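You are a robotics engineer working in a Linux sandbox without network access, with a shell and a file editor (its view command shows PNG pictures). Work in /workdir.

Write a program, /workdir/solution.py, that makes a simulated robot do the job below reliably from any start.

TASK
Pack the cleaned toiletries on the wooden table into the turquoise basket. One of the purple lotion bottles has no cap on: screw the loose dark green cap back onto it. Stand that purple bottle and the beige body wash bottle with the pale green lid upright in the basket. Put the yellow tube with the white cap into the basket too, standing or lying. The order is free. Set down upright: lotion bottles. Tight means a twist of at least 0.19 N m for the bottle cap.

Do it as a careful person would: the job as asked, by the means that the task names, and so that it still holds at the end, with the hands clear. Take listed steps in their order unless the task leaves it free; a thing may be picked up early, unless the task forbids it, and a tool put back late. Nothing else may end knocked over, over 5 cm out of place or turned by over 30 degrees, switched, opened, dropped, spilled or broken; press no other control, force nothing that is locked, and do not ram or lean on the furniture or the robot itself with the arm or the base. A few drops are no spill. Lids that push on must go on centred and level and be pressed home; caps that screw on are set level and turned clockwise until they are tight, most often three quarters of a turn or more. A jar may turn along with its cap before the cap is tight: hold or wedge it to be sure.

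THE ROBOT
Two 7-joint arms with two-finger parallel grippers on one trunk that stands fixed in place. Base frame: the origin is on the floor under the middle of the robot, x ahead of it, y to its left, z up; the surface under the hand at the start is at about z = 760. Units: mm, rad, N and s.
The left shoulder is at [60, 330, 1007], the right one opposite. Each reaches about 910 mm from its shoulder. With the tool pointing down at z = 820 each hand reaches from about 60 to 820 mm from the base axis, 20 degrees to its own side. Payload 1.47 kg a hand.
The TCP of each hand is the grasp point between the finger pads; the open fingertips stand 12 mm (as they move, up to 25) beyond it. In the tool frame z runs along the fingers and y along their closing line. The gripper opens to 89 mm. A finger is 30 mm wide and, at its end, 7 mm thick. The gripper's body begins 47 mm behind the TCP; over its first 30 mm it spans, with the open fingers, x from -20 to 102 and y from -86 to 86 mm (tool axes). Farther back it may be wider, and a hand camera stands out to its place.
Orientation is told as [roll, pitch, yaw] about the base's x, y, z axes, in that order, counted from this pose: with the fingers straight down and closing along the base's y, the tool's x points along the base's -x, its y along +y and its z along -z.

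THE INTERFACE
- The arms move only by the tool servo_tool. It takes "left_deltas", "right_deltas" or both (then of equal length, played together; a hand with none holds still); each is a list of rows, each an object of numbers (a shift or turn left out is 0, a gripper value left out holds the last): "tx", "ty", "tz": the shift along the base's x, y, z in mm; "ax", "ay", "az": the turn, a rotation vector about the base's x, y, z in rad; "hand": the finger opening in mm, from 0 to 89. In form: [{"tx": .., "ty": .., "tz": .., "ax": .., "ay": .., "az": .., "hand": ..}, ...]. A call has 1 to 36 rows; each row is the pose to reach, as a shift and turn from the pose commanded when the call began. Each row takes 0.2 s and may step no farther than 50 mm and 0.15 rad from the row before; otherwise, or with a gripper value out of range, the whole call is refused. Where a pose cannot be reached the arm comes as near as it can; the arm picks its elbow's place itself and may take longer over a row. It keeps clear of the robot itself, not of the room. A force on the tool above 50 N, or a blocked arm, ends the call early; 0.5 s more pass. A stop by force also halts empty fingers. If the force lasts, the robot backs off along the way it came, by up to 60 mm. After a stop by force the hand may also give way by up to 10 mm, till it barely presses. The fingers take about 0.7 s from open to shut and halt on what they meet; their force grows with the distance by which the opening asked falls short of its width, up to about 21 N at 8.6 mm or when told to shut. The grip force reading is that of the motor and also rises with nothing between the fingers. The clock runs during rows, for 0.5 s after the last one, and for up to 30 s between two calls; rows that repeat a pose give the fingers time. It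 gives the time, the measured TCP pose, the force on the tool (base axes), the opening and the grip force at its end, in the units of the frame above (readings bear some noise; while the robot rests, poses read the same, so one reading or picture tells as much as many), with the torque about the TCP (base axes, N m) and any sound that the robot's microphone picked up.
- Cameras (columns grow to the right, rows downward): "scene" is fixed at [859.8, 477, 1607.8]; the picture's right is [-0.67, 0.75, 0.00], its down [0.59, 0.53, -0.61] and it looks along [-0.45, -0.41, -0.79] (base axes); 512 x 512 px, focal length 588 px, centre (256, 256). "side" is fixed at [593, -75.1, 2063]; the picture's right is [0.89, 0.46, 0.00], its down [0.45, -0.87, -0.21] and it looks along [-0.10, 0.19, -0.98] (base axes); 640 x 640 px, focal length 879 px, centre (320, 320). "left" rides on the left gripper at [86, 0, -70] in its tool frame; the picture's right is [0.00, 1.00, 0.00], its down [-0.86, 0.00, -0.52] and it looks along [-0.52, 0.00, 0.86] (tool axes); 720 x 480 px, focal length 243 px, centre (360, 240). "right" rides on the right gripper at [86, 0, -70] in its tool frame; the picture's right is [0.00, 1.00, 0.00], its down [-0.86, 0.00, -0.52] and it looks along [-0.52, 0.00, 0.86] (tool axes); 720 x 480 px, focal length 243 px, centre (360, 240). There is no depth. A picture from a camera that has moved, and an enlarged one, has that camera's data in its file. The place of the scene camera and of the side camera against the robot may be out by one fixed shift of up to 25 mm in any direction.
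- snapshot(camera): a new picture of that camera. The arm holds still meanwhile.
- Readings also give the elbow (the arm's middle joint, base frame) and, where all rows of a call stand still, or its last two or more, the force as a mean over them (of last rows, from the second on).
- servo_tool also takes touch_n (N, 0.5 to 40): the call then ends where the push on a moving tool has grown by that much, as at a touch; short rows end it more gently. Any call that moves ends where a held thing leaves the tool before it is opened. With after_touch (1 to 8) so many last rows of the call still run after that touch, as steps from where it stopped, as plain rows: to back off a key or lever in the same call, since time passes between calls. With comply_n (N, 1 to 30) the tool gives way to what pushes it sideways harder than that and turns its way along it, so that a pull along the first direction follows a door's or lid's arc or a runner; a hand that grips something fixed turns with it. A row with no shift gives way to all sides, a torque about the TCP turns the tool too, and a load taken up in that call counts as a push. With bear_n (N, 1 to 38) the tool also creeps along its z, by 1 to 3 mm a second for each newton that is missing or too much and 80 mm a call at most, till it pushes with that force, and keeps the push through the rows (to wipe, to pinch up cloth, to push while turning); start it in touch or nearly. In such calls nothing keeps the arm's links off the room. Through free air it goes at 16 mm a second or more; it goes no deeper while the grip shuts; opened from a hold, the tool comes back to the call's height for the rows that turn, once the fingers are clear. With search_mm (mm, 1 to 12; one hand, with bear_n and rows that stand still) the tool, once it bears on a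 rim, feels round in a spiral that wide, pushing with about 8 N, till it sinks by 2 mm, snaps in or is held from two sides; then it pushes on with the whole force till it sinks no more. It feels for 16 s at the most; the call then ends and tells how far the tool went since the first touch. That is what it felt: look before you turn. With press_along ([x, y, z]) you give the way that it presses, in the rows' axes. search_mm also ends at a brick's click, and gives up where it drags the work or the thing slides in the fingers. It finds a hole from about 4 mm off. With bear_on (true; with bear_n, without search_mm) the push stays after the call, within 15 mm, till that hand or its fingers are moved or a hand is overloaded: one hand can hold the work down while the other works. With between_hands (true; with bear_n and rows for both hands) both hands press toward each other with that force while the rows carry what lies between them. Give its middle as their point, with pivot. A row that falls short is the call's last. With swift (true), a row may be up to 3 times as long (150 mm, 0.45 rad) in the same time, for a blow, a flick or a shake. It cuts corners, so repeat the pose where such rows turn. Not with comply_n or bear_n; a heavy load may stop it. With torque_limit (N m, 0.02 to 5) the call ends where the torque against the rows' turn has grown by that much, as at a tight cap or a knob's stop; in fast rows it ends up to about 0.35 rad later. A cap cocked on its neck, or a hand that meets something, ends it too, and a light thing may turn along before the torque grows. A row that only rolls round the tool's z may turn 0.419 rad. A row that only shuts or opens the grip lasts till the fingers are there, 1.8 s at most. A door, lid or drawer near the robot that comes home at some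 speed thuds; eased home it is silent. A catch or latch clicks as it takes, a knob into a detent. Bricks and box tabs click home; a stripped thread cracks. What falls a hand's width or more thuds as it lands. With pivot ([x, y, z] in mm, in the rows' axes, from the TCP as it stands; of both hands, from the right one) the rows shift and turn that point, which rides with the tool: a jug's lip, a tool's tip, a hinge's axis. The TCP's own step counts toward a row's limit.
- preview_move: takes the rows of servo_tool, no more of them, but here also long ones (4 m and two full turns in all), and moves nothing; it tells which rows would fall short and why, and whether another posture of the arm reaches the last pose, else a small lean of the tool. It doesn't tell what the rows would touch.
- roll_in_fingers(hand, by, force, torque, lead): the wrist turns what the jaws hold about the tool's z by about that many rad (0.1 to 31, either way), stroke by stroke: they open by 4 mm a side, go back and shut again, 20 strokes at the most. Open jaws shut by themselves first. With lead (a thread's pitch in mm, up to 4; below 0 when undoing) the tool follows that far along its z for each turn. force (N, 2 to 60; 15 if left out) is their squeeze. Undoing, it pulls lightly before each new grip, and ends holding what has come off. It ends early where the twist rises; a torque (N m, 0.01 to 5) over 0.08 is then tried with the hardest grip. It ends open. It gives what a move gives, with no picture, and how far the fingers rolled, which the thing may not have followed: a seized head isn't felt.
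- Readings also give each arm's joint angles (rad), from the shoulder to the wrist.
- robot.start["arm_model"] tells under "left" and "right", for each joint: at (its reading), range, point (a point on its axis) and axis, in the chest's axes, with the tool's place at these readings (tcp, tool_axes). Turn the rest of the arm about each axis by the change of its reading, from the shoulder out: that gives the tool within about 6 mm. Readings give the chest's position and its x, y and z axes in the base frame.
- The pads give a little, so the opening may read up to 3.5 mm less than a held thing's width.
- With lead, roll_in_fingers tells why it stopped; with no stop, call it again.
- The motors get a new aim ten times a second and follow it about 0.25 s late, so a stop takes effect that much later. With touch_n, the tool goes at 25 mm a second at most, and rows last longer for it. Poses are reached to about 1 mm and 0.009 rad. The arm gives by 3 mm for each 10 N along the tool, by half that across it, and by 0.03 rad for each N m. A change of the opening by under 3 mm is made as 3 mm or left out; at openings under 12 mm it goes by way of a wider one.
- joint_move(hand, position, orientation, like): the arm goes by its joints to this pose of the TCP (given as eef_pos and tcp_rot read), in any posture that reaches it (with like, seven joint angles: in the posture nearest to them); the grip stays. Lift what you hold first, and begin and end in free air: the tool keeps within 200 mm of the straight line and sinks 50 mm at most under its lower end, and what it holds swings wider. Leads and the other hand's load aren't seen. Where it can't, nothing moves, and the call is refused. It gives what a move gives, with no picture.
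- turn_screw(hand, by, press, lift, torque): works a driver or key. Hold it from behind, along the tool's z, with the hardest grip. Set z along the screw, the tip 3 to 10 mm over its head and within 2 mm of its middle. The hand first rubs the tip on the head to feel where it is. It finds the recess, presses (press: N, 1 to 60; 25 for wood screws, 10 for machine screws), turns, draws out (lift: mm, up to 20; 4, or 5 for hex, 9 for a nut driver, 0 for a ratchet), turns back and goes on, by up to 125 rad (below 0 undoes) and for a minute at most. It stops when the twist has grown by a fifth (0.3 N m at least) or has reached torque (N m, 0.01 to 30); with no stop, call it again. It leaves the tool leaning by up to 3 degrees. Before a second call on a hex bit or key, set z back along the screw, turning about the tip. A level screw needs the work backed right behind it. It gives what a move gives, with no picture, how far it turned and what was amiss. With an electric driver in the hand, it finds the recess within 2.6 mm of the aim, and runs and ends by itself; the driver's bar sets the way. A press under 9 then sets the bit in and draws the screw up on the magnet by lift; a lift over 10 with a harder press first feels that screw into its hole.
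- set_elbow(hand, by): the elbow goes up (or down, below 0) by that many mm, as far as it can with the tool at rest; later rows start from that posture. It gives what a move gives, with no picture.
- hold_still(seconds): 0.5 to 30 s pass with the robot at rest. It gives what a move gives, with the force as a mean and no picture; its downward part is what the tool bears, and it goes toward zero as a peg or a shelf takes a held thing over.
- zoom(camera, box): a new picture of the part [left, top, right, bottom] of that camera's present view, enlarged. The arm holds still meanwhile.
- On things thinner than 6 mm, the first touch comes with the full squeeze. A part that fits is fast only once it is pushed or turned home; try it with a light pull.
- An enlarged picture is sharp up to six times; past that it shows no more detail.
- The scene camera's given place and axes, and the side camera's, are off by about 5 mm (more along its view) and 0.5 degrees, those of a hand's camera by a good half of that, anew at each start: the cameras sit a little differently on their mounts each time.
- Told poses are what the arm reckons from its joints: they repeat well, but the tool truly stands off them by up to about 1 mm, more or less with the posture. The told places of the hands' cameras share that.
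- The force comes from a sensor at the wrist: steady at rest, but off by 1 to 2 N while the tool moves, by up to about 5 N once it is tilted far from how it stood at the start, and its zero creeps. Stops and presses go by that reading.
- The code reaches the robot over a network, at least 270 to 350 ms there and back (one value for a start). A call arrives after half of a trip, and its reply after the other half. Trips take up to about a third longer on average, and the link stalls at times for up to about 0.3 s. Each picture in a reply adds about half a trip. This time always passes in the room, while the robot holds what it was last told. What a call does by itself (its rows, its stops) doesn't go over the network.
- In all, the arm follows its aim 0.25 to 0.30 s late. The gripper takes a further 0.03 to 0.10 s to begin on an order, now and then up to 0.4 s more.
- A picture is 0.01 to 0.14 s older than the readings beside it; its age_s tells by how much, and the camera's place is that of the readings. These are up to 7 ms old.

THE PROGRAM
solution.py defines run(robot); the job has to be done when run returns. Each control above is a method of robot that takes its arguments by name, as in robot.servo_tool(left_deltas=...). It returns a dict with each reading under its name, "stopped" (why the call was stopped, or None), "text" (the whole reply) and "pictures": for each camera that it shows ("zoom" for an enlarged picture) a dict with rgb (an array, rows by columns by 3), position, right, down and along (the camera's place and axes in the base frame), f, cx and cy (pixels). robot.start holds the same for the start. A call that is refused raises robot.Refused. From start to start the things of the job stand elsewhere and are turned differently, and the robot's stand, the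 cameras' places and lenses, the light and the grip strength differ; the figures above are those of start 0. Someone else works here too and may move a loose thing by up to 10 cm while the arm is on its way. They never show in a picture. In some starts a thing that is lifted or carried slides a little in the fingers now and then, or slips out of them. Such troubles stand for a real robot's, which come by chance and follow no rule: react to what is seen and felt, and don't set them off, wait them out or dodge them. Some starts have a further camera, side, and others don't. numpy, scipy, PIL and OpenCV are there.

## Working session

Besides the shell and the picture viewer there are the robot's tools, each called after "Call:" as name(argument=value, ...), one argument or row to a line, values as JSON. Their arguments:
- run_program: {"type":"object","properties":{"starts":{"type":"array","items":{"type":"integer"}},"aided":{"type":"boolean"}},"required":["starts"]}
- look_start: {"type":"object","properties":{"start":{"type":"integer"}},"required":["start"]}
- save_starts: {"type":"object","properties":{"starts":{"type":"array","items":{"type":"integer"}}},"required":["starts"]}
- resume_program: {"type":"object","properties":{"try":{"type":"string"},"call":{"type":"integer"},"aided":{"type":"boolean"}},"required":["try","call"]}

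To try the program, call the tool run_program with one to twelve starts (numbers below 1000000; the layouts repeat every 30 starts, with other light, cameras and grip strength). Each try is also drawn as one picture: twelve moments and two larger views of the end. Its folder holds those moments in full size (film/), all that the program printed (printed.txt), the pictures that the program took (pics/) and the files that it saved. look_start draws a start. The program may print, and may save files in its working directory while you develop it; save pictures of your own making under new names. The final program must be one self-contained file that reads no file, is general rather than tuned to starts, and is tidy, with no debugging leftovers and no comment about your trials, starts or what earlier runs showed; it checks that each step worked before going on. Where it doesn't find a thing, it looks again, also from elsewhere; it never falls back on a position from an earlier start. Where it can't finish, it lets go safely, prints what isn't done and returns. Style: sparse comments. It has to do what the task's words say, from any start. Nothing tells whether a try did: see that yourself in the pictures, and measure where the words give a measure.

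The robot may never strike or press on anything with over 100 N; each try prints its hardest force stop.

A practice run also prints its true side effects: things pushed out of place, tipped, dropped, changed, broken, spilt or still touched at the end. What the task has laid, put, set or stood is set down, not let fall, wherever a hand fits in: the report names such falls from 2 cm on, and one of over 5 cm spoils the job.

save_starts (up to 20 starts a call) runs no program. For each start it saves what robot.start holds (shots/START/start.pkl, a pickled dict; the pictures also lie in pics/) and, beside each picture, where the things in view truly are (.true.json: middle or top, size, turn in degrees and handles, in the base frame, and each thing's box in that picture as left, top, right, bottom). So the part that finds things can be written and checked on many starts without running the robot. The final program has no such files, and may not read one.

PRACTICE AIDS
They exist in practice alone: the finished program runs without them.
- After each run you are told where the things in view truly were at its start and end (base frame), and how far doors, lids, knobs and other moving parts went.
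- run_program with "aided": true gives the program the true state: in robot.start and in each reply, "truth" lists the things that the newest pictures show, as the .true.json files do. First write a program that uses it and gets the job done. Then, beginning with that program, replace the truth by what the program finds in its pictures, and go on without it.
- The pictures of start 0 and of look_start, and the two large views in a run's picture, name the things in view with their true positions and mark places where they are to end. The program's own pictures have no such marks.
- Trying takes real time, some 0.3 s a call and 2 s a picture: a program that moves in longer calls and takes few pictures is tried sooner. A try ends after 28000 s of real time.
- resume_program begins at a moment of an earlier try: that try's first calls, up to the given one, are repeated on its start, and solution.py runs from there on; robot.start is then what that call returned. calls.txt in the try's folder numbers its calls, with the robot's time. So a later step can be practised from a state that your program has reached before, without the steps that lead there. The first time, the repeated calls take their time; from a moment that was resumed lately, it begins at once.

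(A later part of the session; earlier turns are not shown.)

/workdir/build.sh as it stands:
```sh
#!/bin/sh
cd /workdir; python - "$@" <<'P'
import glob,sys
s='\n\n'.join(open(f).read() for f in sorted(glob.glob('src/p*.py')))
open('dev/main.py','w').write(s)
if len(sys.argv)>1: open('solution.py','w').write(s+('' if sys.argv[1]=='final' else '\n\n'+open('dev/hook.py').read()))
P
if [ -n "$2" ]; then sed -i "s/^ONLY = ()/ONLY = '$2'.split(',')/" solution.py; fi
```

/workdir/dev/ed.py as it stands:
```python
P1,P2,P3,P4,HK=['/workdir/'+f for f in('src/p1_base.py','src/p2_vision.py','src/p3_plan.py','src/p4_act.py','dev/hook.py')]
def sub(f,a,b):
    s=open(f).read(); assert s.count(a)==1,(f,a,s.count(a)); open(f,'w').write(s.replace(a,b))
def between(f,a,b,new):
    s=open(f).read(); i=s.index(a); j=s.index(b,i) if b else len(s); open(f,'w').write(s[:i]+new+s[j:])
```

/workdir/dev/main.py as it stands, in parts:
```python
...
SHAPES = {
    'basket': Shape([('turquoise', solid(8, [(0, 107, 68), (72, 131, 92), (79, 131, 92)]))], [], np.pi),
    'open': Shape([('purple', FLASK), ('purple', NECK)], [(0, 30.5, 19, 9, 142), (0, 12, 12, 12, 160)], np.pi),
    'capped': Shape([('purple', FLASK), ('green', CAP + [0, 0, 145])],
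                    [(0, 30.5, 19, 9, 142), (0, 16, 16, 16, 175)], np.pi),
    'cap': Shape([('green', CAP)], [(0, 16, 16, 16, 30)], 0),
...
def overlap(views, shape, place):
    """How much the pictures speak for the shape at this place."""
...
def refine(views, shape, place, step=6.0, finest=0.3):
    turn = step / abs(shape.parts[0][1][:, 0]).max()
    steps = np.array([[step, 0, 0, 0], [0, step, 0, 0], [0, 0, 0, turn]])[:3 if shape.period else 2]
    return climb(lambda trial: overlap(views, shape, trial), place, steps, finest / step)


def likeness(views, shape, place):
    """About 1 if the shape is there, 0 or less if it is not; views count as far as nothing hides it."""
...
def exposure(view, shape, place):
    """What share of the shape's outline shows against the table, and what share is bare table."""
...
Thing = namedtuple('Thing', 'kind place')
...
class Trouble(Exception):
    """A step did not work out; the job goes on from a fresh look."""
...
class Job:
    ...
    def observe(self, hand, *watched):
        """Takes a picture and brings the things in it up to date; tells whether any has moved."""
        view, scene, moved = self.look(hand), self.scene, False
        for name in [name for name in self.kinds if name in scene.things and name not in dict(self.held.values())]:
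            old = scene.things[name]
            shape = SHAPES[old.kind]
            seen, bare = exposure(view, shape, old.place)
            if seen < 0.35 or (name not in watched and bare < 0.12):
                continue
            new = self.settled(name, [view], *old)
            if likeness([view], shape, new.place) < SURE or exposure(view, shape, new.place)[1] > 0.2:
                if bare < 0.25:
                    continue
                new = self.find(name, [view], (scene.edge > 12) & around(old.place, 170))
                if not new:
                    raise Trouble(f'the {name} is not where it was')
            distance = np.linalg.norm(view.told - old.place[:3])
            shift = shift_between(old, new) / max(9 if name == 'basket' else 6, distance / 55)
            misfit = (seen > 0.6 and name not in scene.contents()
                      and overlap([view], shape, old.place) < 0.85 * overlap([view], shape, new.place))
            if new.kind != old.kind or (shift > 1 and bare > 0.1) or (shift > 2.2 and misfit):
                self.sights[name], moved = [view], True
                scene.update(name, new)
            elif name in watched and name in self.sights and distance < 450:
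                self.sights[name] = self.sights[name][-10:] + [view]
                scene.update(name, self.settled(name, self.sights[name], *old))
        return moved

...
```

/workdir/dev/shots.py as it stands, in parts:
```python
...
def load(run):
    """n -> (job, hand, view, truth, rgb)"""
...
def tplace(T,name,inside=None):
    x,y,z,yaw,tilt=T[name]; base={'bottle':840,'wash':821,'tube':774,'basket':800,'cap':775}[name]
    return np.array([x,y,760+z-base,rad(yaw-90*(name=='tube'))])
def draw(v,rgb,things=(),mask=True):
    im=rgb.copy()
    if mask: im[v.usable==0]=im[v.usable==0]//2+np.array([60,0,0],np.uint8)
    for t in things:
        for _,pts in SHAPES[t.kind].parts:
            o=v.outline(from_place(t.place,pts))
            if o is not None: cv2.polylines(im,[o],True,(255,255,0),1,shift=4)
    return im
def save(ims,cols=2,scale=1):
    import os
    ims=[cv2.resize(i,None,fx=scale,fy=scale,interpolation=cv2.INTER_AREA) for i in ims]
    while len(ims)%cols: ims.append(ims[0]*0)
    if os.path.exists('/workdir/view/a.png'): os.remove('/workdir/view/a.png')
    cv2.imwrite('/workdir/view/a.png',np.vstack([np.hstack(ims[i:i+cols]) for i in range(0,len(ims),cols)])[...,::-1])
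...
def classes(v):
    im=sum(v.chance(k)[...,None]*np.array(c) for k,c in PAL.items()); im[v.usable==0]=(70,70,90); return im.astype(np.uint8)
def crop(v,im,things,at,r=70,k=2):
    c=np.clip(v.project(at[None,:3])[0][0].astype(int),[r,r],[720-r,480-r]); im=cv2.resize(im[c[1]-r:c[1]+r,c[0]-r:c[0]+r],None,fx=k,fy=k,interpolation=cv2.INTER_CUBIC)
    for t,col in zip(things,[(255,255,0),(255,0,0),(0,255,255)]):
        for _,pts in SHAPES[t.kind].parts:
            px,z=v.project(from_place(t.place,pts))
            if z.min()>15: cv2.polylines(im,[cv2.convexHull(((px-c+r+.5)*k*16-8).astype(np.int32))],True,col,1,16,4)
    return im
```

```bash
cd /workdir/dev && cat > tobs2.py <<'E'
from shots import *
ims=[]
for run,n,name in (('018_start80',42,'wash'),('018_start80',50,'wash'),('018_start80',54,'wash'),('017_start63',17,'tube')):
    S=load(run); j,h,v,T,rgb=S[n]; kind=name; tp=tplace(T,name)+[1.5,-1,0,0.03]; sh=SHAPES[kind]
    q=refine([v],sh,tp,4); print(run,n,name,'seen %.2f bare %.2f'%exposure(v,sh,tp),'like %.2f -> %.2f'%(likeness([v],sh,tp),likeness([v],sh,q)),'ov %.2f'%(overlap([v],sh,tp)/overlap([v],sh,q)),(q-tp).round(1),'dist %.0f'%np.linalg.norm(v.told-tp[:3]),v.eye.offset)
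    ims+=[crop(v,draw(v,rgb),[Thing(kind,tp),Thing(kind,q)],tp+[0,0,60*(name=='wash'),0],90,2),crop(v,classes(v),[],tp+[0,0,60*(name=='wash'),0],90,2)]
save(ims,4)
E
python tobs2.py; grep "wash" ../runs/018_start80/log.txt | cut -c1-200 | sed 's/basket([^)]*) e([^)]*)//; s/open([^)]*) e([^)]*)//; s/tube(.*//' | head -24
```

```text
018_start80 42 wash seen 1.03 bare 0.01 like 0.31 -> 0.34 ov 0.86 [ 0. -9.  0.  0.] dist 348 [-3.25  -2.875  2.125]
018_start80 50 wash seen 1.06 bare 0.00 like 0.54 -> 0.59 ov 0.88 [ 2.  -9.   0.   0.1] dist 720 [-1.125 -0.375 -3.75 ]
018_start80 54 wash seen 0.40 bare 0.00 like 0.55 -> 0.53 ov 0.94 [-3.   7.   0.   0.2] dist 414 [-3.25  -2.875  2.125]
017_start63 17 tube seen 1.04 bare 0.14 like -0.05 -> 0.51 ov 0.79 [ 1. 17.  0. -0.] dist 400 [-0.375  0.125  2.625]
      T wash 385 -126 821 93 0
  > survey   wash(386 -130 92) e(0.9 -3.6 -1) 
   EVENT fake wash [ -3.2 -90.    0.    0.2]
  > observe #17 MOVED   wash(383 -220 105) e(-2.3 -93.6 12) 
  > transfer wash l c0/6 x0 z107 h180 t0 o65 ->(635,191,74) lift148 [0.1s]
  > observe #38 MOVED   wash lying(366 -82 90) e(-19.0 44.2 -3) 
  > transfer wash r c0/6 x24 z31 h0 t-30 o89 ->(676,251,74) lift226 [0.2s]
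!!! TROUBLE the wash is not where it was
  > survey   wash(386 -130 93) e(1.0 -4.4 0) 
  > transfer wash l c0/4 x0 z107 h180 t0 o65 ->(670,256,164) lift147 [0.1s]
  > observe #59  wash(386 -129 90) e(1.0 -2.9 -3) [0.1s]
  > observe #61  wash(385 -128 94) e(0.0 -1.9 1) [0.1s]
  > observe #63  wash(385 -127 93) e(0.0 -0.9 0) [0.1s]
      T wash 385 -126 854 93 0
      T wash 437 -58 854 105 0
      T wash 488 12 855 119 0
      T wash 539 82 940 132 0
      T wash 591 151 968 145 1
      T wash 643 222 942 157 1
      T wash 668 256 914 162 0
      T wash 668 257 865 163 0
      T wash 669 257 825 163 0
  > observe #77 MOVED   wash(670 250 136) e(0.9 -6.3 -27) 
  > inspect  capped(642 187 63) e(3.8 -1.7 -9) wash(669 253 -19) e(0.4 -2.9 -2) 
```

View /workdir/view/a.png

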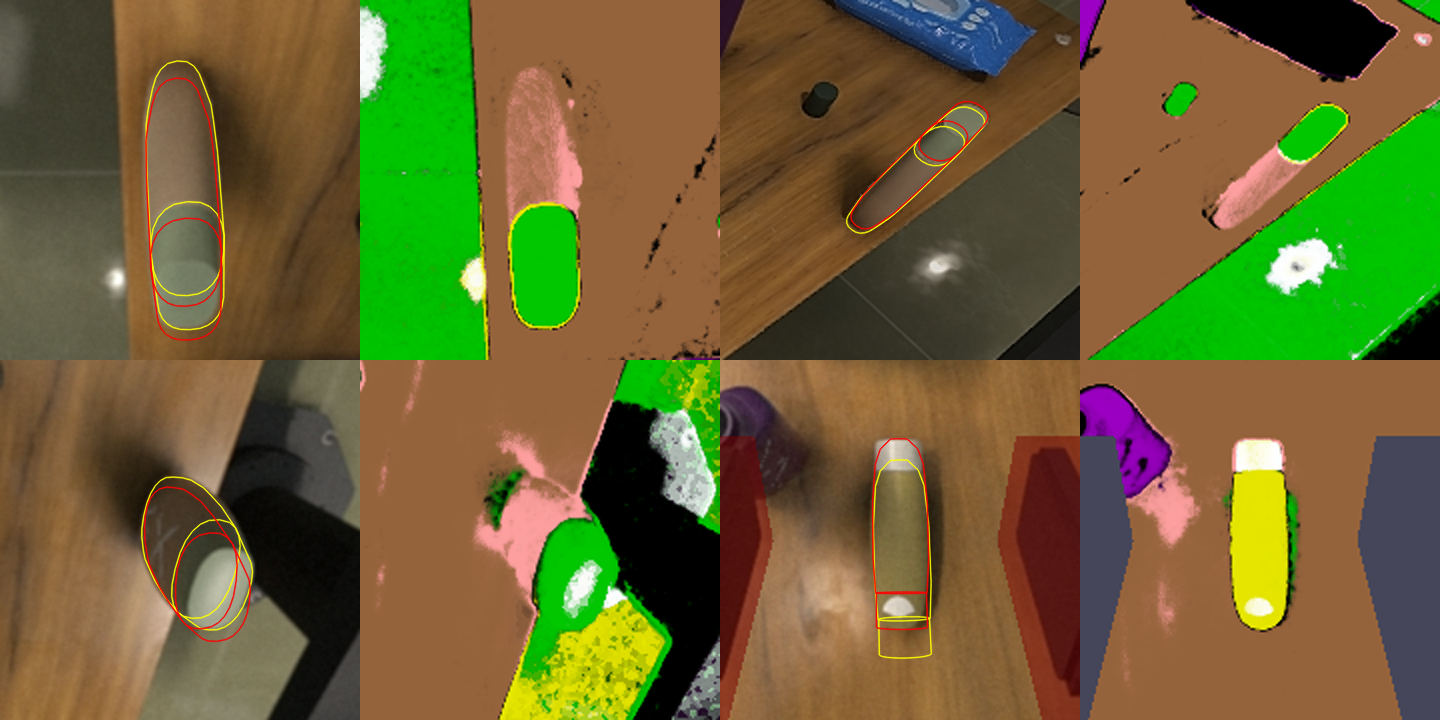

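```bash
cd /workdir/dev && python - <<'E'
from ed import *
sub(P4,"""                if not new:
                    raise Trouble(f'the {name} is not where it was')""","""                if not new or new.kind != old.kind:
                    raise Trouble(f'the {name} is not where it was')""")
sub(P4,"if new.kind != old.kind or (shift > 1 and bare > 0.1) or (shift > 2.2 and misfit):","if (shift > 1 and bare > 0.1) or (shift > 2.2 and misfit):")
E
cd .. && ./build.sh dev && awk 'length>120{print FILENAME":"FNR": "$0}' src/*.py; python -m pyflakes dev/main.py 2>&1 | head; python - <<'E'
import ast,re
s=open('/workdir/dev/main.py').read(); t=ast.parse(s)
names=[n.name for n in ast.walk(t) if isinstance(n,(ast.FunctionDef,ast.ClassDef))]+[x.id for n in t.body if isinstance(n,ast.Assign) for tt in n.targets for x in ast.walk(tt) if isinstance(x,ast.Name)]
print([n for n in names if len(re.findall(r'\b%s\b'%n,s))<2])
E
```

```text
src/p1_base.py:217:     SHAPES[stood + ' lying'] = Shape([(colour, laid(points, middle, AXIS_LYING)) for colour, points in SHAPES[stood].parts],
src/p2_vision.py:28: GRID = np.stack(np.meshgrid(np.arange(120.0, 1160, CELL), np.arange(-700.0, 800, CELL), TABLE, indexing='ij'), -1)[:, :, 0]
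src/p3_plan.py:96:         for (along, width), heading, tilt, skew in product(((-22, 41), (45, 36)), (0, np.pi), range(-60, 61, 12), (0, -0.17, 0.17)):
src/p3_plan.py:142:     options = raised(pose, np.linspace(0, height, int(height / 12) + 2))[:, None] + np.arange(0, 240, 3)[:, None] * inward
src/p3_plan.py:186:         self.clutter = np.array([np.min([np.full(table.shape, 300)] + [combined(flat, z - top) for top, flat in layers], 0)
src/p3_plan.py:229:         cost = penalty(reach_left(hand, poses), self.least / 2 - 0.5, 45) + np.where(turned > most_twist, np.inf, 0.35 * turned ** 2)
src/p3_plan.py:337:         ways = np.array([rot_z(turn)[:, 0] * length for turn in rad(np.arange(0, 360, 22.5)) for length in (32, 46, 65, 90)])
src/p3_plan.py:369:             if len(clear) < 120 and np.isfinite(self.hand_cost(picks[k].hand, paths[k], (picks[k].grasp.opening,), without)).all():
src/p3_plan.py:383:         return None if column is None or retreat is None else Plan(pick._replace(column=column), place, path, retreat, cost)
src/p3_plan.py:388:         spots = from_place(basket, np.array([(90 * x, 52 * y, 52.0) for x, y in product((-1, 0, 1), repeat=2) if x or y]))
src/p3_plan.py:395:             if np.isfinite(costs[side][k]) and self.gap(from_place(basket + 45 * way, hull), 0, ('basket', *self.contents())) > 5:
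src/p3_plan.py:396:                 pick = Pick(HANDS[side], Grasp(*[local_pose(basket, poses[k])] * 2, 0, 0, False, 0), poses[k], None, 0.0)
src/p3_plan.py:397:                 plan = self.slide_plan(pick, poses[k] + np.outer([24, 48], np.r_[way, 0]), basket + 34 * way, 0.0, ('basket',))
src/p3_plan.py:414:                 self.things[inner] = Thing(kind, np.r_[new.place[:3] + rot_z(turn) @ (place - old)[:3], place[3] + turn])
src/p3_plan.py:418:         return {name: thing for name, thing in self.things.items() if name != 'basket' and self.over_basket(thing.place)}
src/p3_plan.py:437:                                 for hand in HANDS for grasp in self.grasps_of('wash')[::2] if abs(grasp.hold[4]) < 0.6], 0)
src/p3_plan.py:458:         costs = (penalty(self.gap(outlines, 0, (name, *without)), 14, 50) / 2 + np.where(self.over_basket(places), np.inf, 0)
src/p3_plan.py:459:                  + penalty(self.edge[cells(outlines)].min(1), 30, 70) + 0.012 * np.hypot(*(places - thing.place)[:, :2].T))
src/p3_plan.py:465:         options = [((target_costs + self.put_cost(name, hand, grasp, targets, without)).min(initial=np.inf) + grasp.cost, hand, grasp)
src/p3_plan.py:481:             cost = self.hand_cost(HOLDER, poses, (HOLD_OPENING,), without, np.pi) + np.where(aside > 0.9, np.inf, 2 * aside ** 2)
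src/p3_plan.py:511:         return holding + penalty(reach_left(CAPPER, above), 12, 70) + penalty(sweep, 0, 20) + penalty(places[:, 1], -230, -100)
src/p4_act.py:179:                 self.eyes[hand].calibrate([view for view in views if view.eye is self.eyes[hand]], self.arms.opening(hand))
src/p4_act.py:335:                 self.held[hand] = name, grasp._replace(width=self.arms.opening(hand), hold=raised(grasp.hold, SAG[self.kinds[name]] / 2))
src/p4_act.py:479:         return places, costs + self.onward_cost(name, places, without) + np.where(same & (here.kind == self.kinds[name]), np.inf, 0)
src/p4_act.py:502:                 or self.slide(name, scene.slide(name)) or self.clear_way(name, lambda without: scene.slide(name, without))
src/p4_act.py:532:             here = scene.capping_cost(bottle.place[None])[0] if bottle.kind == 'open' and scene.hold(bottle.place) else np.inf
src/p4_act.py:619:         done = {'tube': self.packed('tube'), 'wash': self.packed('wash'), 'cap': self.tight, 'bottle': self.packed('bottle')}
python3.13: No module named pyflakes
['run']
```

```bash
cd /workdir && ls && wc -l src/*.py && awk 'length>120 {print FILENAME": "FNR": "length}' src/*.py && cat build.sh
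```

```text
build.sh
dev
pics
runs
shots
solution.py
src
start0
view
  219 src/p1_base.py
  317 src/p2_vision.py
  523 src/p3_plan.py
  662 src/p4_act.py
 1721 total
src/p1_base.py: 217: 124
src/p2_vision.py: 28: 123
src/p3_plan.py: 96: 132
src/p3_plan.py: 142: 122
src/p3_plan.py: 186: 123
src/p3_plan.py: 229: 133
src/p3_plan.py: 337: 125
src/p3_plan.py: 369: 131
src/p3_plan.py: 383: 124
src/p3_plan.py: 388: 122
src/p3_plan.py: 395: 130
src/p3_plan.py: 396: 121
src/p3_plan.py: 397: 127
src/p3_plan.py: 414: 121
src/p3_plan.py: 418: 121
src/p3_plan.py: 437: 123
src/p3_plan.py: 458: 125
src/p3_plan.py: 459: 123
src/p3_plan.py: 465: 134
src/p3_plan.py: 481: 129
src/p3_plan.py: 511: 127
src/p4_act.py: 179: 123
src/p4_act.py: 335: 137
src/p4_act.py: 479: 132
src/p4_act.py: 502: 122
src/p4_act.py: 532: 126
src/p4_act.py: 619: 125
#!/bin/sh
cd /workdir; python - "$@" <<'P'
import glob,sys
s='\n\n'.join(open(f).read() for f in sorted(glob.glob('src/p*.py')))
open('dev/main.py','w').write(s)
if len(sys.argv)>1: open('solution.py','w').write(s+('' if sys.argv[1]=='final' else '\n\n'+open('dev/hook.py').read()))
P
if [ -n "$2" ]; then sed -i "s/^ONLY = ()/ONLY = '$2'.split(',')/" solution.py; fi
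```

```bash
cd /workdir && cat src/p1_base.py src/p2_vision.py | head -c 29000
```

```text
"""Caps the open lotion bottle and packs it, the body wash and the tube into the basket.

Units are mm, rad and N, in the base frame. A thing's place is (x, y, z, yaw). A tool pose is
(x, y, z, heading, tilt): the jaws close level, the camera is on the side of the heading, and
a positive tilt swings the fingers out toward the heading.
"""
import re
from collections import Counter, namedtuple
from contextlib import suppress
from copy import copy
from itertools import product

import cv2
import numpy as np
from scipy import ndimage
from scipy.spatial.transform import Rotation

TABLE = 760.0
TALLEST = 195.0
HANDS = ('left', 'right')
SIDE = {'left': 1, 'right': -1}
rad = np.radians


# ---------------------------------------------------------------- geometry

def rot_z(angle):
    c, s = np.cos(angle), np.sin(angle)
    o = np.zeros_like(c)
    return np.stack([c, -s, o, s, c, o, o, o, o + 1], -1).reshape(np.shape(angle) + (3, 3))


def rot_y(angle):
    c, s = np.cos(angle), np.sin(angle)
    o = np.zeros_like(c)
    return np.stack([c, o, s, o, o + 1, o, -s, o, c], -1).reshape(np.shape(angle) + (3, 3))


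def wrap(angle, period=2 * np.pi):
    return (angle + period / 2) % period - period / 2


def tool_axes(pose):
    return (rot_z(pose[..., 3]) @ rot_y(-pose[..., 4])) * [1, -1, -1]


def from_tool(pose, points):
    return pose[..., None, :3] + points @ np.swapaxes(tool_axes(pose), -1, -2)


def from_place(place, points):
    return place[..., None, :3] + points @ np.swapaxes(rot_z(place[..., 3]), -1, -2)


def raised(pose, by):
    out = np.array(pose, float) + np.zeros(np.shape(by) + (1,))
    out[..., 2] += by
    return out


# ---------------------------------------------------------------- the arms

SHOULDER = {hand: np.array([60.0, 330 * SIDE[hand], 1007]) for hand in HANDS}
JOINT_SIGN = {'left': np.array([-1, 1, -1, 1, -1, 1, -1]), 'right': np.ones(7)}
JOINT_MIN = np.array([-3.054, -2.024, -3.054, -0.05, -3.054, -1.658, -3.054])
JOINT_MAX = np.array([3.054, 2.059, 3.054, 3.159, 3.054, 3.106, 3.054])
UPPER_ARM = np.array([52.5, 0, 293])
FOREARM = np.array([-77.5, 0, 342.5])
WRIST = np.array([-76, 0, 246.8])
L1, L2 = np.linalg.norm(UPPER_ARM), np.linalg.norm(FOREARM)


def azimuth(hand, pose):
    return np.arctan2(pose[..., 1] - SHOULDER[hand][1], pose[..., 0] - SHOULDER[hand][0])


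def twist(hand, pose):
    """How far the wrist is turned from its middle."""
    return wrap(pose[..., 3] - azimuth(hand, pose))


def reach_left(hand, pose):
    """By how many mm the arm could stretch farther at this pose."""
    along = tool_axes(pose)[..., 2]
    offset = SHOULDER[hand] - pose[..., :3] + WRIST[2] * along
    axial = (offset * along).sum(-1)
    across = np.linalg.norm(offset - axial[..., None] * along, axis=-1)
    return L1 + L2 - np.hypot(axial, across + WRIST[0])


def postures(hand, pose):
    """The joint angles that reach a pose, sampled over the last joint."""
    q7 = np.linspace(-3.04, 3.04, 153)
    r6 = (tool_axes(pose) * [-1, -1, 1]) @ rot_z(-q7)
    wrist = pose[:3] - r6 @ WRIST - SHOULDER[hand]
    span = np.linalg.norm(wrist, axis=-1)
    bend = (span ** 2 - L1 ** 2 - L2 ** 2) / (2 * L1 * L2)
    q7, r6, wrist, span, bend = (v[abs(bend) < 1] for v in (q7, r6, wrist, span, bend))
    q4 = np.arccos(bend) + np.arctan2(UPPER_ARM[0], UPPER_ARM[2]) - np.arctan2(FOREARM[0], FOREARM[2])
    folded = rot_y(q4) @ FOREARM + UPPER_ARM
    lean = np.arctan2(folded[:, 0], folded[:, 2])
    ray = wrist / span[:, None]
    axial = (ray * r6[:, :, 1]).sum(-1)
    across = r6[:, :, 1] - axial[:, None] * ray
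    size = np.linalg.norm(across, axis=-1) + 1e-9
    across /= size[:, None]
    swivel = -axial / np.tan(q4 - lean) / size
    found = []
    for side in (1, -1):
        out = swivel[:, None] * across + side * np.sqrt(np.clip(1 - swivel ** 2, 0, 1))[:, None] * np.cross(ray, across)
        r3 = np.stack([out, np.cross(ray, out), ray], -1) @ rot_y(-lean)
        rest = (r3 @ rot_y(q4)).transpose(0, 2, 1) @ r6
        q5 = np.arctan2(-rest[:, 0, 1], rest[:, 1, 1])
        q6 = wrap(np.arctan2(-rest[:, 2, 0], rest[:, 2, 2]) - 0.7) + 0.7
        for flip in (1, -1):
            q1 = np.arctan2(flip * r3[:, 1, 2], flip * r3[:, 0, 2])
            q2 = flip * np.arccos(np.clip(r3[:, 2, 2], -1, 1))
            q3 = np.arctan2(flip * r3[:, 2, 1], -flip * r3[:, 2, 0])
            q = np.stack([q1, q2, q3, q4, q5, q6, q7], -1)[abs(swivel) < 1] * JOINT_SIGN[hand]
            found.append(q[((q > JOINT_MIN) & (q < JOINT_MAX)).all(-1)])
    return np.concatenate(found)


def easy_posture(hand, pose):
    """The posture with the elbow up and the joints off their limits, or None."""
    q = postures(hand, pose)
    if not len(q):
        return None
    strain = np.clip(0.5 - np.minimum(q - JOINT_MIN, JOINT_MAX - q), 0, 1)
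    return q[np.argmin(q[:, 2] ** 2 + 0.4 * q[:, 4] ** 2 + 12 * (strain ** 2).sum(1))]


def is_smooth(hand, path):
    """Whether the arm can follow these poses with no jump of its joints, and no stretch with the wrist bent back."""
    joints = easy_posture(hand, path[0])
    for pose in path[1:]:
        options = postures(hand, pose)
        if joints is None or not len(options):
            return False
        steps = ((options - joints) ** 2).sum(1)
        joints = options[np.argmin(steps + 0.3 * options[:, 2] ** 2)]
        if steps.min() > 2 or (joints[5] < -0.5 and joints[3] < 1.3):
            return False
    return True


def arm_balls(hand, joints):
    """Balls (x, y, z, radius) that cover the arm from the shoulder to the wrist."""
    q = np.asarray(joints) * JOINT_SIGN[hand]
    r3 = rot_z(q[0]) @ rot_y(q[1]) @ rot_z(q[2])
    r4 = r3 @ rot_y(q[3])
    elbow = SHOULDER[hand] + r3 @ UPPER_ARM
    wrist = elbow + r4 @ FOREARM
    upper = [(*c, 68) for c in np.linspace(SHOULDER[hand], elbow, 6)]
    return np.array(upper + [(*(wrist - back * r4[:, 2]), 58) for back in range(0, 350, 45)])


def fingertip(opening):
    return np.interp(opening, [40, 60, 75, 89], [24.5, 21, 17.3, 12])


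def hand_balls(opening):
    """Balls (x, y, z, radius) in the tool frame that cover the gripper and its camera."""
    tip, half = fingertip(opening), opening / 2
    knuckle = [np.interp(opening, [0, 40, 60, 89], v) for v in ([44, 62, 70, 79], [-45, -54, -60, -73])]
    finger = [(x, half + 3.5, tip - back, 3.5) for x in (-12.5, 0, 12.5) for back in (3.5, 14, 25, 36)]
    finger += [(0, half + 7, tip - back, 7.5) for back in (18, 30)]
    finger += [(0, y, z, 10) for y, z in np.linspace([half + 12, tip - 46], knuckle, 4)]
    finger += [(0, knuckle[0] - 14, knuckle[1] - 16, 14), (0, 22, -88, 31), (0, 14, -120, 38), (0, 14, -160, 40)]
    finger += [(x, y, -59, 12) for x in (-12, 12) for y in (13, 40)]
    finger += [(-47, 10, z, 13) for z in (-94, -111)]
    middle = [(94, 0, -84, 23), (65, 0, -107, 14), (0, 0, -210, 48), (0, 0, -255, 52)]
    return np.array(finger + [(x, -y, z, r) for x, y, z, r in finger] + middle)


def hand_at(pose, opening):
    balls = hand_balls(opening)
    return from_tool(pose, balls[:, :3]), balls[:, 3]


# ---------------------------------------------------------------- the things

def solid(squareness, rings):
    """Surface points of a solid given by rings of (height, half length, half width)."""
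    t = np.linspace(0, 2 * np.pi, 24, endpoint=False)
    unit = np.stack([np.cos(t), np.sin(t)], -1)
    unit = np.sign(unit) * abs(unit) ** (2 / squareness)
    return np.concatenate([np.c_[unit * (a, b), np.full(len(t), z)] for z, a, b in rings])


def laid(points, middle, height, slope=0.0):
    """The points of a standing solid, laid on its flat side with its top toward +x."""
    return (points[:, [2, 0, 1]] - [middle, 0, 0]) @ rot_y(-slope).T + [0, 0, height]


# parts: (colour, points), drawn in this order; posts: (x, half length, half width, corner, top)
Shape = namedtuple('Shape', 'parts posts period')
FLASK = solid(3.2, [(0, 29.5, 18.5), (131, 30.5, 19), (138, 27, 18.5), (144, 14, 13)])
NECK = solid(2, [(144, 12, 12), (160, 12, 12)])
CAP = solid(2, [(0, 16, 16), (30, 16, 16)])
WASH = solid(2.4, [(0, 31, 16.5), (25, 35.5, 19.5), (55, 37, 19.5), (85, 35.5, 18.5), (115, 31, 18)])
LID = solid(2.4, [(115, 31, 18), (144, 23.5, 15.5)])
TUBE = solid(2, [(0, 7, 2), (8, 15, 7), (20, 19, 10), (50, 21, 14), (90, 20.5, 17), (113.5, 18.5, 17.5)])
TUBE_CAP = solid(2, [(113.5, 18, 18), (135.5, 18, 18)])
SHAPES = {
    'basket': Shape([('turquoise', solid(8, [(0, 107, 68), (72, 131, 92), (79, 131, 92)]))], [], np.pi),
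    'open': Shape([('purple', FLASK), ('purple', NECK)], [(0, 30.5, 19, 9, 142), (0, 12, 12, 12, 160)], np.pi),
    'capped': Shape([('purple', FLASK), ('green', CAP + [0, 0, 145])],
                    [(0, 30.5, 19, 9, 142), (0, 16, 16, 16, 175)], np.pi),
    'cap': Shape([('green', CAP)], [(0, 16, 16, 16, 30)], 0),
    'wash': Shape([('beige', WASH), ('green', LID)], [(0, 37.7, 20, 18, 115), (0, 29, 17.5, 16, 144)], np.pi),
    'tube': Shape([('yellow', laid(TUBE, 62.5, 14, rad(5))), ('white', laid(TUBE_CAP, 62.5, 14, rad(5)))],
                  [(-6, 56.5, 21, 19, 24), (25, 48, 20, 6, 38)], 2 * np.pi),
}
AXIS_LYING = 19.0
for stood, middle, half in (('open', 80, 31), ('capped', 88, 31), ('wash', 72, 38)):
    SHAPES[stood + ' lying'] = Shape([(colour, laid(points, middle, AXIS_LYING)) for colour, points in SHAPES[stood].parts],
                                     [(0, middle, half, 12, 40)], 2 * np.pi)
RIM, BASKET_FLOOR = 80.0, 4.0
# ---------------------------------------------------------------- seeing

# Colours as (log R/G, log B/G, log brightness) less those of the table: share, mean, spread, correlations.
COLOURS = [
    ('wood', 2.5, (0.00, -0.01, -0.01), (0.022, 0.055, 0.12), (-0.55, -0.07, 0.16)),
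    ('wood', 0.8, (-0.06, 0.19, 0.19), (0.044, 0.099, 0.19), (-0.89, -0.63, 0.61)),
    ('wood', 0.4, (-0.03, 0.05, -0.35), (0.038, 0.081, 0.22), (-0.56, 0.25, 0.07)),
    ('white', 1.0, (-0.29, 0.49, 0.50), (0.026, 0.041, 0.24), (-0.50, -0.16, 0.32)),
    ('yellow', 0.5, (-0.20, 0.08, 0.10), (0.022, 0.060, 0.22), (-0.35, -0.11, 0.45)),
    ('yellow', 0.5, (-0.24, 0.32, 0.47), (0.026, 0.112, 0.22), (-0.82, -0.66, 0.83)),
    ('purple', 0.6, (0.35, 1.18, -0.81), (0.056, 0.098, 0.20), (0.47, -0.25, 0.42)),
    ('purple', 0.3, (0.08, 1.00, -0.55), (0.112, 0.149, 0.27), (0.85, -0.57, -0.52)),
    ('purple', 0.4, (0.22, 0.82, -0.95), (0.105, 0.234, 0.35), (0.76, -0.50, -0.30)),
    ('turquoise', 1.0, (-1.04, 0.63, 0.15), (0.107, 0.035, 0.26), (-0.49, 0.68, -0.35)),
    ('turquoise', 1.0, (-0.76, 0.58, -0.04), (0.168, 0.051, 0.26), (-0.57, 0.39, 0.19)),
    ('green', 0.5, (-0.40, 0.41, -0.41), (0.045, 0.034, 0.16), (0.53, 0.68, 0.60)),
    ('green', 0.4, (-0.29, 0.23, -1.06), (0.092, 0.111, 0.31), (-0.75, -0.40, 0.69)),
    ('green', 0.5, (-0.37, 0.37, 0.38), (0.022, 0.028, 0.16), (0.00, 0.24, 0.25)),
    ('green', 0.3, (-0.36, 0.33, -0.11), (0.032, 0.035, 0.18), (-0.45, -0.04, 0.36)),
    ('beige', 0.6, (-0.12, 0.31, -0.12), (0.037, 0.061, 0.24), (-0.75, -0.47, 0.61)),
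    ('other', 0.5, (-0.11, -0.43, -0.19), (0.021, 0.080, 0.18), (-0.32, -0.36, 0.41)),
    ('other', 0.3, (0.06, 0.03, -0.49), (0.019, 0.056, 0.11), (-0.38, -0.14, 0.28)),
    ('other', 0.6, (-0.45, 0.60, 0.05), (0.050, 0.040, 0.35), (-0.60, 0.00, 0.00)),
    ('other', 0.5, (0.02, 0.38, -0.01), (0.104, 0.080, 0.32), (-0.84, -0.86, 0.85)),
]
AKIN = {'yellow': 'white', 'beige': 'green'}
CELL = 4
GRID = np.stack(np.meshgrid(np.arange(120.0, 1160, CELL), np.arange(-700.0, 800, CELL), TABLE, indexing='ij'), -1)[:, :, 0]
WOOD_HUE = np.array([0.29, -0.55])
TONE_AXES = [np.linspace(-1.5, 0.7, 221), np.linspace(-0.8, 1.6, 121), np.linspace(-2.2, 1.2, 52)]


def colour_tables():
    """For each colour, the chance that a tone is of that colour."""
    tones = np.stack(np.meshgrid(*TONE_AXES, indexing='ij'), -1).reshape(-1, 3).astype(np.float32)
    density = {'other': 0.25}
    for name, share, mean, spread, (a, b, c) in COLOURS:
        cov = np.array([[1, a, b], [a, 1, c], [b, c, 1]]) * np.outer(spread, spread)
        d = tones - mean
        peak = share / np.sqrt(np.linalg.det(2 * np.pi * cov))
        density[name] = density.get(name, 0) + peak * np.exp(-0.5 * ((d @ np.linalg.inv(cov)) * d).sum(1))
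    total = sum(density.values())
    return {name: (value / total).astype(np.float32) for name, value in density.items()}


def cells(points):
    index = np.rint((points[..., :2] - GRID[0, 0, :2]) / CELL).astype(int)
    return np.clip(index[..., 0], 0, GRID.shape[0] - 1), np.clip(index[..., 1], 0, GRID.shape[1] - 1)


def box_corners(low, high):
    return np.stack(np.meshgrid(*zip(low, high)), -1).reshape(-1, 3).astype(float)


def swollen(points, by):
    return (points[:, None] + box_corners([-by] * 3, [by] * 3)).reshape(-1, 3)


class View:
    """A picture of a hand camera, sorted into colours, with the robot itself left out."""

    def __init__(self, picture, eye, tool):
        self.eye, self.tool = eye, tool
        self.told = np.array(picture['position'], float)
        self.axes = np.array([picture[key] for key in ('right', 'down', 'along')], float)
        self.focal, self.centre = picture['f'], np.array([picture['cx'], picture['cy']]) - 0.5
        logs = np.log(cv2.GaussianBlur(picture['rgb'].astype(np.float32), (0, 0), 0.8) + 4)
        tone = np.stack([logs[..., 0] - logs[..., 1], logs[..., 2] - logs[..., 1], logs.mean(-1)], -1)
        self.brightness = tone[..., 2].copy()
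        self.usable = np.ones(tone.shape[:2], np.uint8)
        tone -= eye.wood_tone(self.sample(tone, GRID[70:180:2, 75:300:2]).reshape(-1, 3))
        steps = [np.clip(np.rint((tone[..., k] - axis[0]) / (axis[1] - axis[0])), 0, len(axis) - 1).astype(int)
                 for k, axis in enumerate(TONE_AXES)]
        self.tone = np.ravel_multi_index(steps, [len(axis) for axis in TONE_AXES]).astype(np.int32)
        self.maps, self.on_table = {}, np.ones(tone.shape[:2], np.float32)

    def note_table(self, table):
        """Marks the pixels that have the table behind them; the floor has colours like those of the things."""
        pixels = np.moveaxis(np.indices(self.usable.shape)[::-1], 0, -1)
        rays = np.dstack([(pixels - self.centre) / self.focal, np.ones(self.usable.shape)]) @ self.axes
        origin = self.told + self.eye.offset @ self.axes
        spots = origin + rays * (origin[2] - TABLE) / np.maximum(-rays[..., 2:], 0.01)
        self.on_table = table[cells(spots)].astype(np.float32)

    def project(self, points):
        local = (points - self.told) @ self.axes.T - self.eye.offset
        return self.centre + self.focal * local[..., :2] / np.maximum(local[..., 2:], 1), local[..., 2]

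    def sample(self, image, points):
        """The image's values where these points show; zero outside of it."""
        pixels, depth = self.project(points)
        pixels = np.where(depth[..., None] > 15, np.clip(pixels, -9, 9999), -9).astype(np.float32)
        return cv2.remap(image, pixels, None, cv2.INTER_LINEAR)

    def outline(self, points):
        pixels, depth = self.project(points)
        return cv2.convexHull(np.rint(pixels * 16).astype(np.int32))[:, 0] if depth.min() > 15 else None

    def paint(self, image, points, value):
        outline = self.outline(points)
        if outline is not None:
            cv2.fillConvexPoly(image, outline, value, shift=4)

    def hide_fingers(self, opening):
        tip, half = fingertip(opening), opening / 2
        pad = box_corners((-18, half - 3, tip - 44), (17, half + 12, tip + 2))
        link = box_corners((-16, half - 1, tip - 56), (12, half + 25, tip - 34))
        knuckle = box_corners((-16, 40, -75), (14, 62 + 0.35 * opening, -58))
        body = box_corners((-25, 0, -60), (25, 54, -45))
        for part in (pad, np.r_[link, knuckle], body):
            for side in (1, -1):
                self.paint(self.usable, from_tool(self.tool, part * [1, side, 1]), 0)

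    def chance(self, colour, window=np.s_[:, :]):
        return self.eye.tables[colour][self.tone[window]] * self.usable[window]

    def evidence(self, colour):
        """+1 where the colour shows, -1 on bare table, a little less than 0 on what may stand in front."""
        if colour not in self.maps:
            own = self.chance(colour) + (0.6 * self.chance(AKIN[colour]) if colour in AKIN else 0)
            own, wood = (cv2.GaussianBlur(part, (0, 0), 1.3) for part in (own, self.chance('wood')))
            rest = 0.25 * (1 - own - wood)
            self.maps[colour] = self.usable * (own - wood - 0.15 * rest) / (own + wood + rest)
        return self.maps[colour]

    def stencil(self, parts, halo=()):
        """The window that holds these solids, which of them each pixel shows (from 1), and their full area."""
        outlines = [self.outline(points) for points in (*parts, *halo)]
        if any(outline is None for outline in outlines):
            return None
        every = np.concatenate(outlines)
        low, high = np.maximum(every.min(0) // 16, 0), np.minimum(every.max(0) // 16 + 2, self.usable.shape[::-1])
        if (high <= low).any():
            return None
        labels = np.zeros((high - low)[::-1], np.uint8)
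        distance = [np.linalg.norm(points.mean(0) - self.told) for points in parts] + [np.inf] * len(halo)
        for k in np.argsort(distance)[::-1]:
            cv2.fillConvexPoly(labels, outlines[k] - low * 16, int(k) + 1, shift=4)
        return np.s_[low[1]:high[1], low[0]:high[0]], labels, cv2.contourArea(outlines[-1]) / 256


class Eye:
    """What is known of one hand camera: the table's tone in it, and its offset from the told place."""

    def __init__(self, tables):
        self.tables, self.offset, self.tones = tables, np.zeros(3), []

    def wood_tone(self, tones):
        tones = tones[(abs(tones[:, :2] - WOOD_HUE) < [0.15, 0.22]).all(1)]
        if len(tones) > 400 or not self.tones:
            self.tones.append(np.median(tones, 0) if len(tones) else [*WOOD_HUE, 4.4])
        return np.median(self.tones, 0).astype(np.float32)

    def calibrate(self, views, opening):
        """Finds the offset from where the edges of the open fingers show."""
        tip, half = fingertip(opening), opening / 2
        edges = [((15, 1.5, 0), (15, 5.5, 0), (0, 0, 1)), ((11, 0, 0), (-13, 0, 0), (0, -1, 0)),
                 ((-15, 0, -3), (-15, 0, -28), (0, -1, 0)), ((15, 7, -2), (15, 7, -12), (0, 1, 0))]
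        points = np.concatenate([np.linspace(a, b, 12) for a, b, _ in edges]) + [0, half, tip]
        outward = np.repeat([way for _, _, way in edges], 12, axis=0) * 0.9
        inside, outside = (np.stack([p, p * [1, -1, 1]]) for p in (points - outward, points + outward))

        def contrast(offset):
            self.offset = offset
            return sum(np.clip(view.sample(view.brightness, from_tool(view.tool, outside))
                               - view.sample(view.brightness, from_tool(view.tool, inside)), -1, 1).sum()
                       for view in views)

        coarse = np.stack(np.meshgrid(*[np.arange(-6, 7, 1.5)] * 3), -1).reshape(-1, 3)
        self.offset = climb(contrast, max(coarse, key=contrast), np.eye(3), 0.1)


def climb(score, start, steps, finest):
    """Pattern search for the highest score."""
    best, value, scale = np.array(start, float), score(start), 1.0
    for _ in range(80):
        before = value
        for step in steps:
            for trial in (best + scale * step, best - scale * step):
                gained = score(trial)
                if gained > value:
                    best, value = trial, gained
                    break
        if value == before:
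            scale /= 2
            if scale < finest:
                break
    return best


def overlap(views, shape, place):
    """How much the pictures speak for the shape at this place."""
    parts = [from_place(place, points) for _, points in shape.parts]
    total = 0.0
    for view in views:
        stencil = view.stencil(parts)
        if stencil:
            window, labels, _ = stencil
            distance = np.linalg.norm(view.told - place[:3])
            for k, (colour, _) in enumerate(shape.parts):
                evidence = view.evidence(colour)[window] * (0.03 + view.on_table[window])
                total += distance * evidence.sum(where=labels == k + 1)
    return total


def refine(views, shape, place, step=6.0, finest=0.3):
    turn = step / abs(shape.parts[0][1][:, 0]).max()
    steps = np.array([[step, 0, 0, 0], [0, step, 0, 0], [0, 0, 0, turn]])[:3 if shape.period else 2]
    return climb(lambda trial: overlap(views, shape, trial), place, steps, finest / step)


def likeness(views, shape, place):
    """About 1 if the shape is there, 0 or less if it is not; views count as far as nothing hides it."""
    parts = [from_place(place, points) for _, points in shape.parts]
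    halo = swollen(np.concatenate(parts), 8)
    in_front = {'turquoise', 'purple'} - set(dict(shape.parts))
    total, weight = np.zeros(len(parts)), np.zeros(len(parts))
    for view in views:
        stencil = view.stencil(parts, [halo])
        if not stencil:
            continue
        window, labels, area = stencil
        usable = view.usable[window] > 0
        unhidden = usable & (sum(view.chance(colour, window) for colour in in_front) < 0.5)
        share = (usable & (labels > 0)).sum() / max(area, 1)
        beside = usable & (labels > len(parts))
        for k, (colour, _) in enumerate(shape.parts):
            inside, evidence = usable & ndimage.binary_erosion(labels == k + 1), view.evidence(colour)[window]
            if inside.sum() > 12 and beside.any():
                trust = share * unhidden[inside].mean() ** 2
                total[k] += trust * (evidence[inside].mean() - np.maximum(evidence[beside], 0).mean())
                weight[k] += trust
    return (total / np.maximum(weight, 0.3)).mean()


def exposure(view, shape, place):
    """What share of the shape's outline shows against the table, and what share is bare table."""
    parts = [from_place(place, points) for _, points in shape.parts]
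    stencil = view.stencil(parts, [np.concatenate(parts)])
    if not stencil:
        return 0.0, 0.0
    window, labels, area = stencil
    usable = view.usable[window] > 0
    unlike_wood = [k + 1 for k, (colour, _) in enumerate(shape.parts) if colour != 'beige']
    core = ndimage.binary_erosion(usable & np.isin(labels, unlike_wood), iterations=2)
    seen = view.on_table[window].sum(where=usable & (labels > 0)) / max(area, 1)
    return seen, view.chance('wood', window).sum(where=core) / max(core.sum(), 30)


def has_cap(views, place):
    above = raised(place[:3], np.arange(150, 186, 5))[None]
    green = sum(view.sample(view.chance('green'), above) for view in views)
    seen = sum(view.sample(view.usable.astype(np.float32), above) for view in views)
    return (green / np.maximum(seen, 1)).max() > 0.6


def search(views, shape, region, spots=4):
    """The likeliest places of the shape in a region of the grid, best first, each with its likeness."""
    colour, points = shape.parts[0]
    heat = 0
    for height in np.percentile(points[:, 2], [25, 50, 75]):
        level = raised(GRID, height)
        votes = sum(view.sample(view.evidence(colour), level) for view in views)
        heat = heat + votes / (1 + sum(view.sample(view.usable.astype(np.float32), level) for view in views))
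    heat = ndimage.gaussian_filter(heat, points[:, 1].max() / 2 / CELL)
    heat[~region] = -9
    peaks = np.argwhere(region & (heat == ndimage.maximum_filter(heat, 50 // CELL)))
    found = []
    for i, j in sorted(peaks, key=lambda at: -heat[tuple(at)])[:spots]:
        yaws = np.arange(0, shape.period + 0.01, rad(46))
        rough = [refine(views, shape, np.r_[GRID[i, j], yaw], 12, 5) for yaw in yaws]
        place = refine(views, shape, max(rough, key=lambda place: overlap(views, shape, place)), 2.4)
        found.append((likeness(views, shape, place), place))
    return sorted(found, key=lambda item: -item[0])


def table_top(views):
    """The cells of the grid that lie on the table: the rectangle that holds the most bare wood."""
    wood = sum(view.sample(view.chance('wood'), GRID) for view in views)
    seen = sum(view.sample(view.usable.astype(np.float32), GRID) for view in views)
    gain = (wood - 0.35 * seen) / (seen + 1)

    def inside(sides):
        x, y = np.moveaxis((GRID - [650, 0, 0]) @ rot_z(sides[4]), -1, 0)[:2]
        return (x > sides[0]) & (x < sides[1]) & (y > sides[2]) & (y < sides[3])

    steps = np.diag([96, 96, 96, 96, 0.03])
    return inside(climb(lambda sides: gain.sum(where=inside(sides)), np.array([-200, 200, -300, 300, 0]), steps, 0.03))


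def around(place, radius):
    return np.hypot(GRID[..., 0] - place[0], GRID[..., 1] - place[1]) < radius


def footprints(solids):
    covered = np.zeros(GRID.shape[:2], np.uint8)
    for points in solids:
        cv2.fillConvexPoly(covered, cv2.convexHull(np.rint((points - GRID[0, 0])[:, 1::-1] / CELL).astype(np.int32)), 1)
    return covered > 0


def clutter_heights(views, table, known):
    """How high unknown things may stand on each cell: up to where some view saw bare table past it."""
    levels = [0, 20, 35, 50, 65, 85, 110]
    free, taken = np.zeros((len(levels),) + table.shape, bool), np.zeros(table.shape, bool)
    for view in views:
        wood = view.chance('wood')
        strange = view.usable - wood
        for points in known:
            view.paint(strange, swollen(points, 5), 0)
        taken |= view.sample(strange, GRID) > 0.5
        for k, level in enumerate(levels):
            free[k] |= view.sample(wood, raised(GRID, level)) > 0.8
    region = ndimage.binary_erosion(table, iterations=3) & ~footprints(known)
    taken = ndimage.binary_opening(taken & region & ~free[0], iterations=2)
    heights = np.where(free.any(0), np.take(levels, free.argmax(0)), TALLEST) * taken
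    return ndimage.grey_closing(heights, 3)
```

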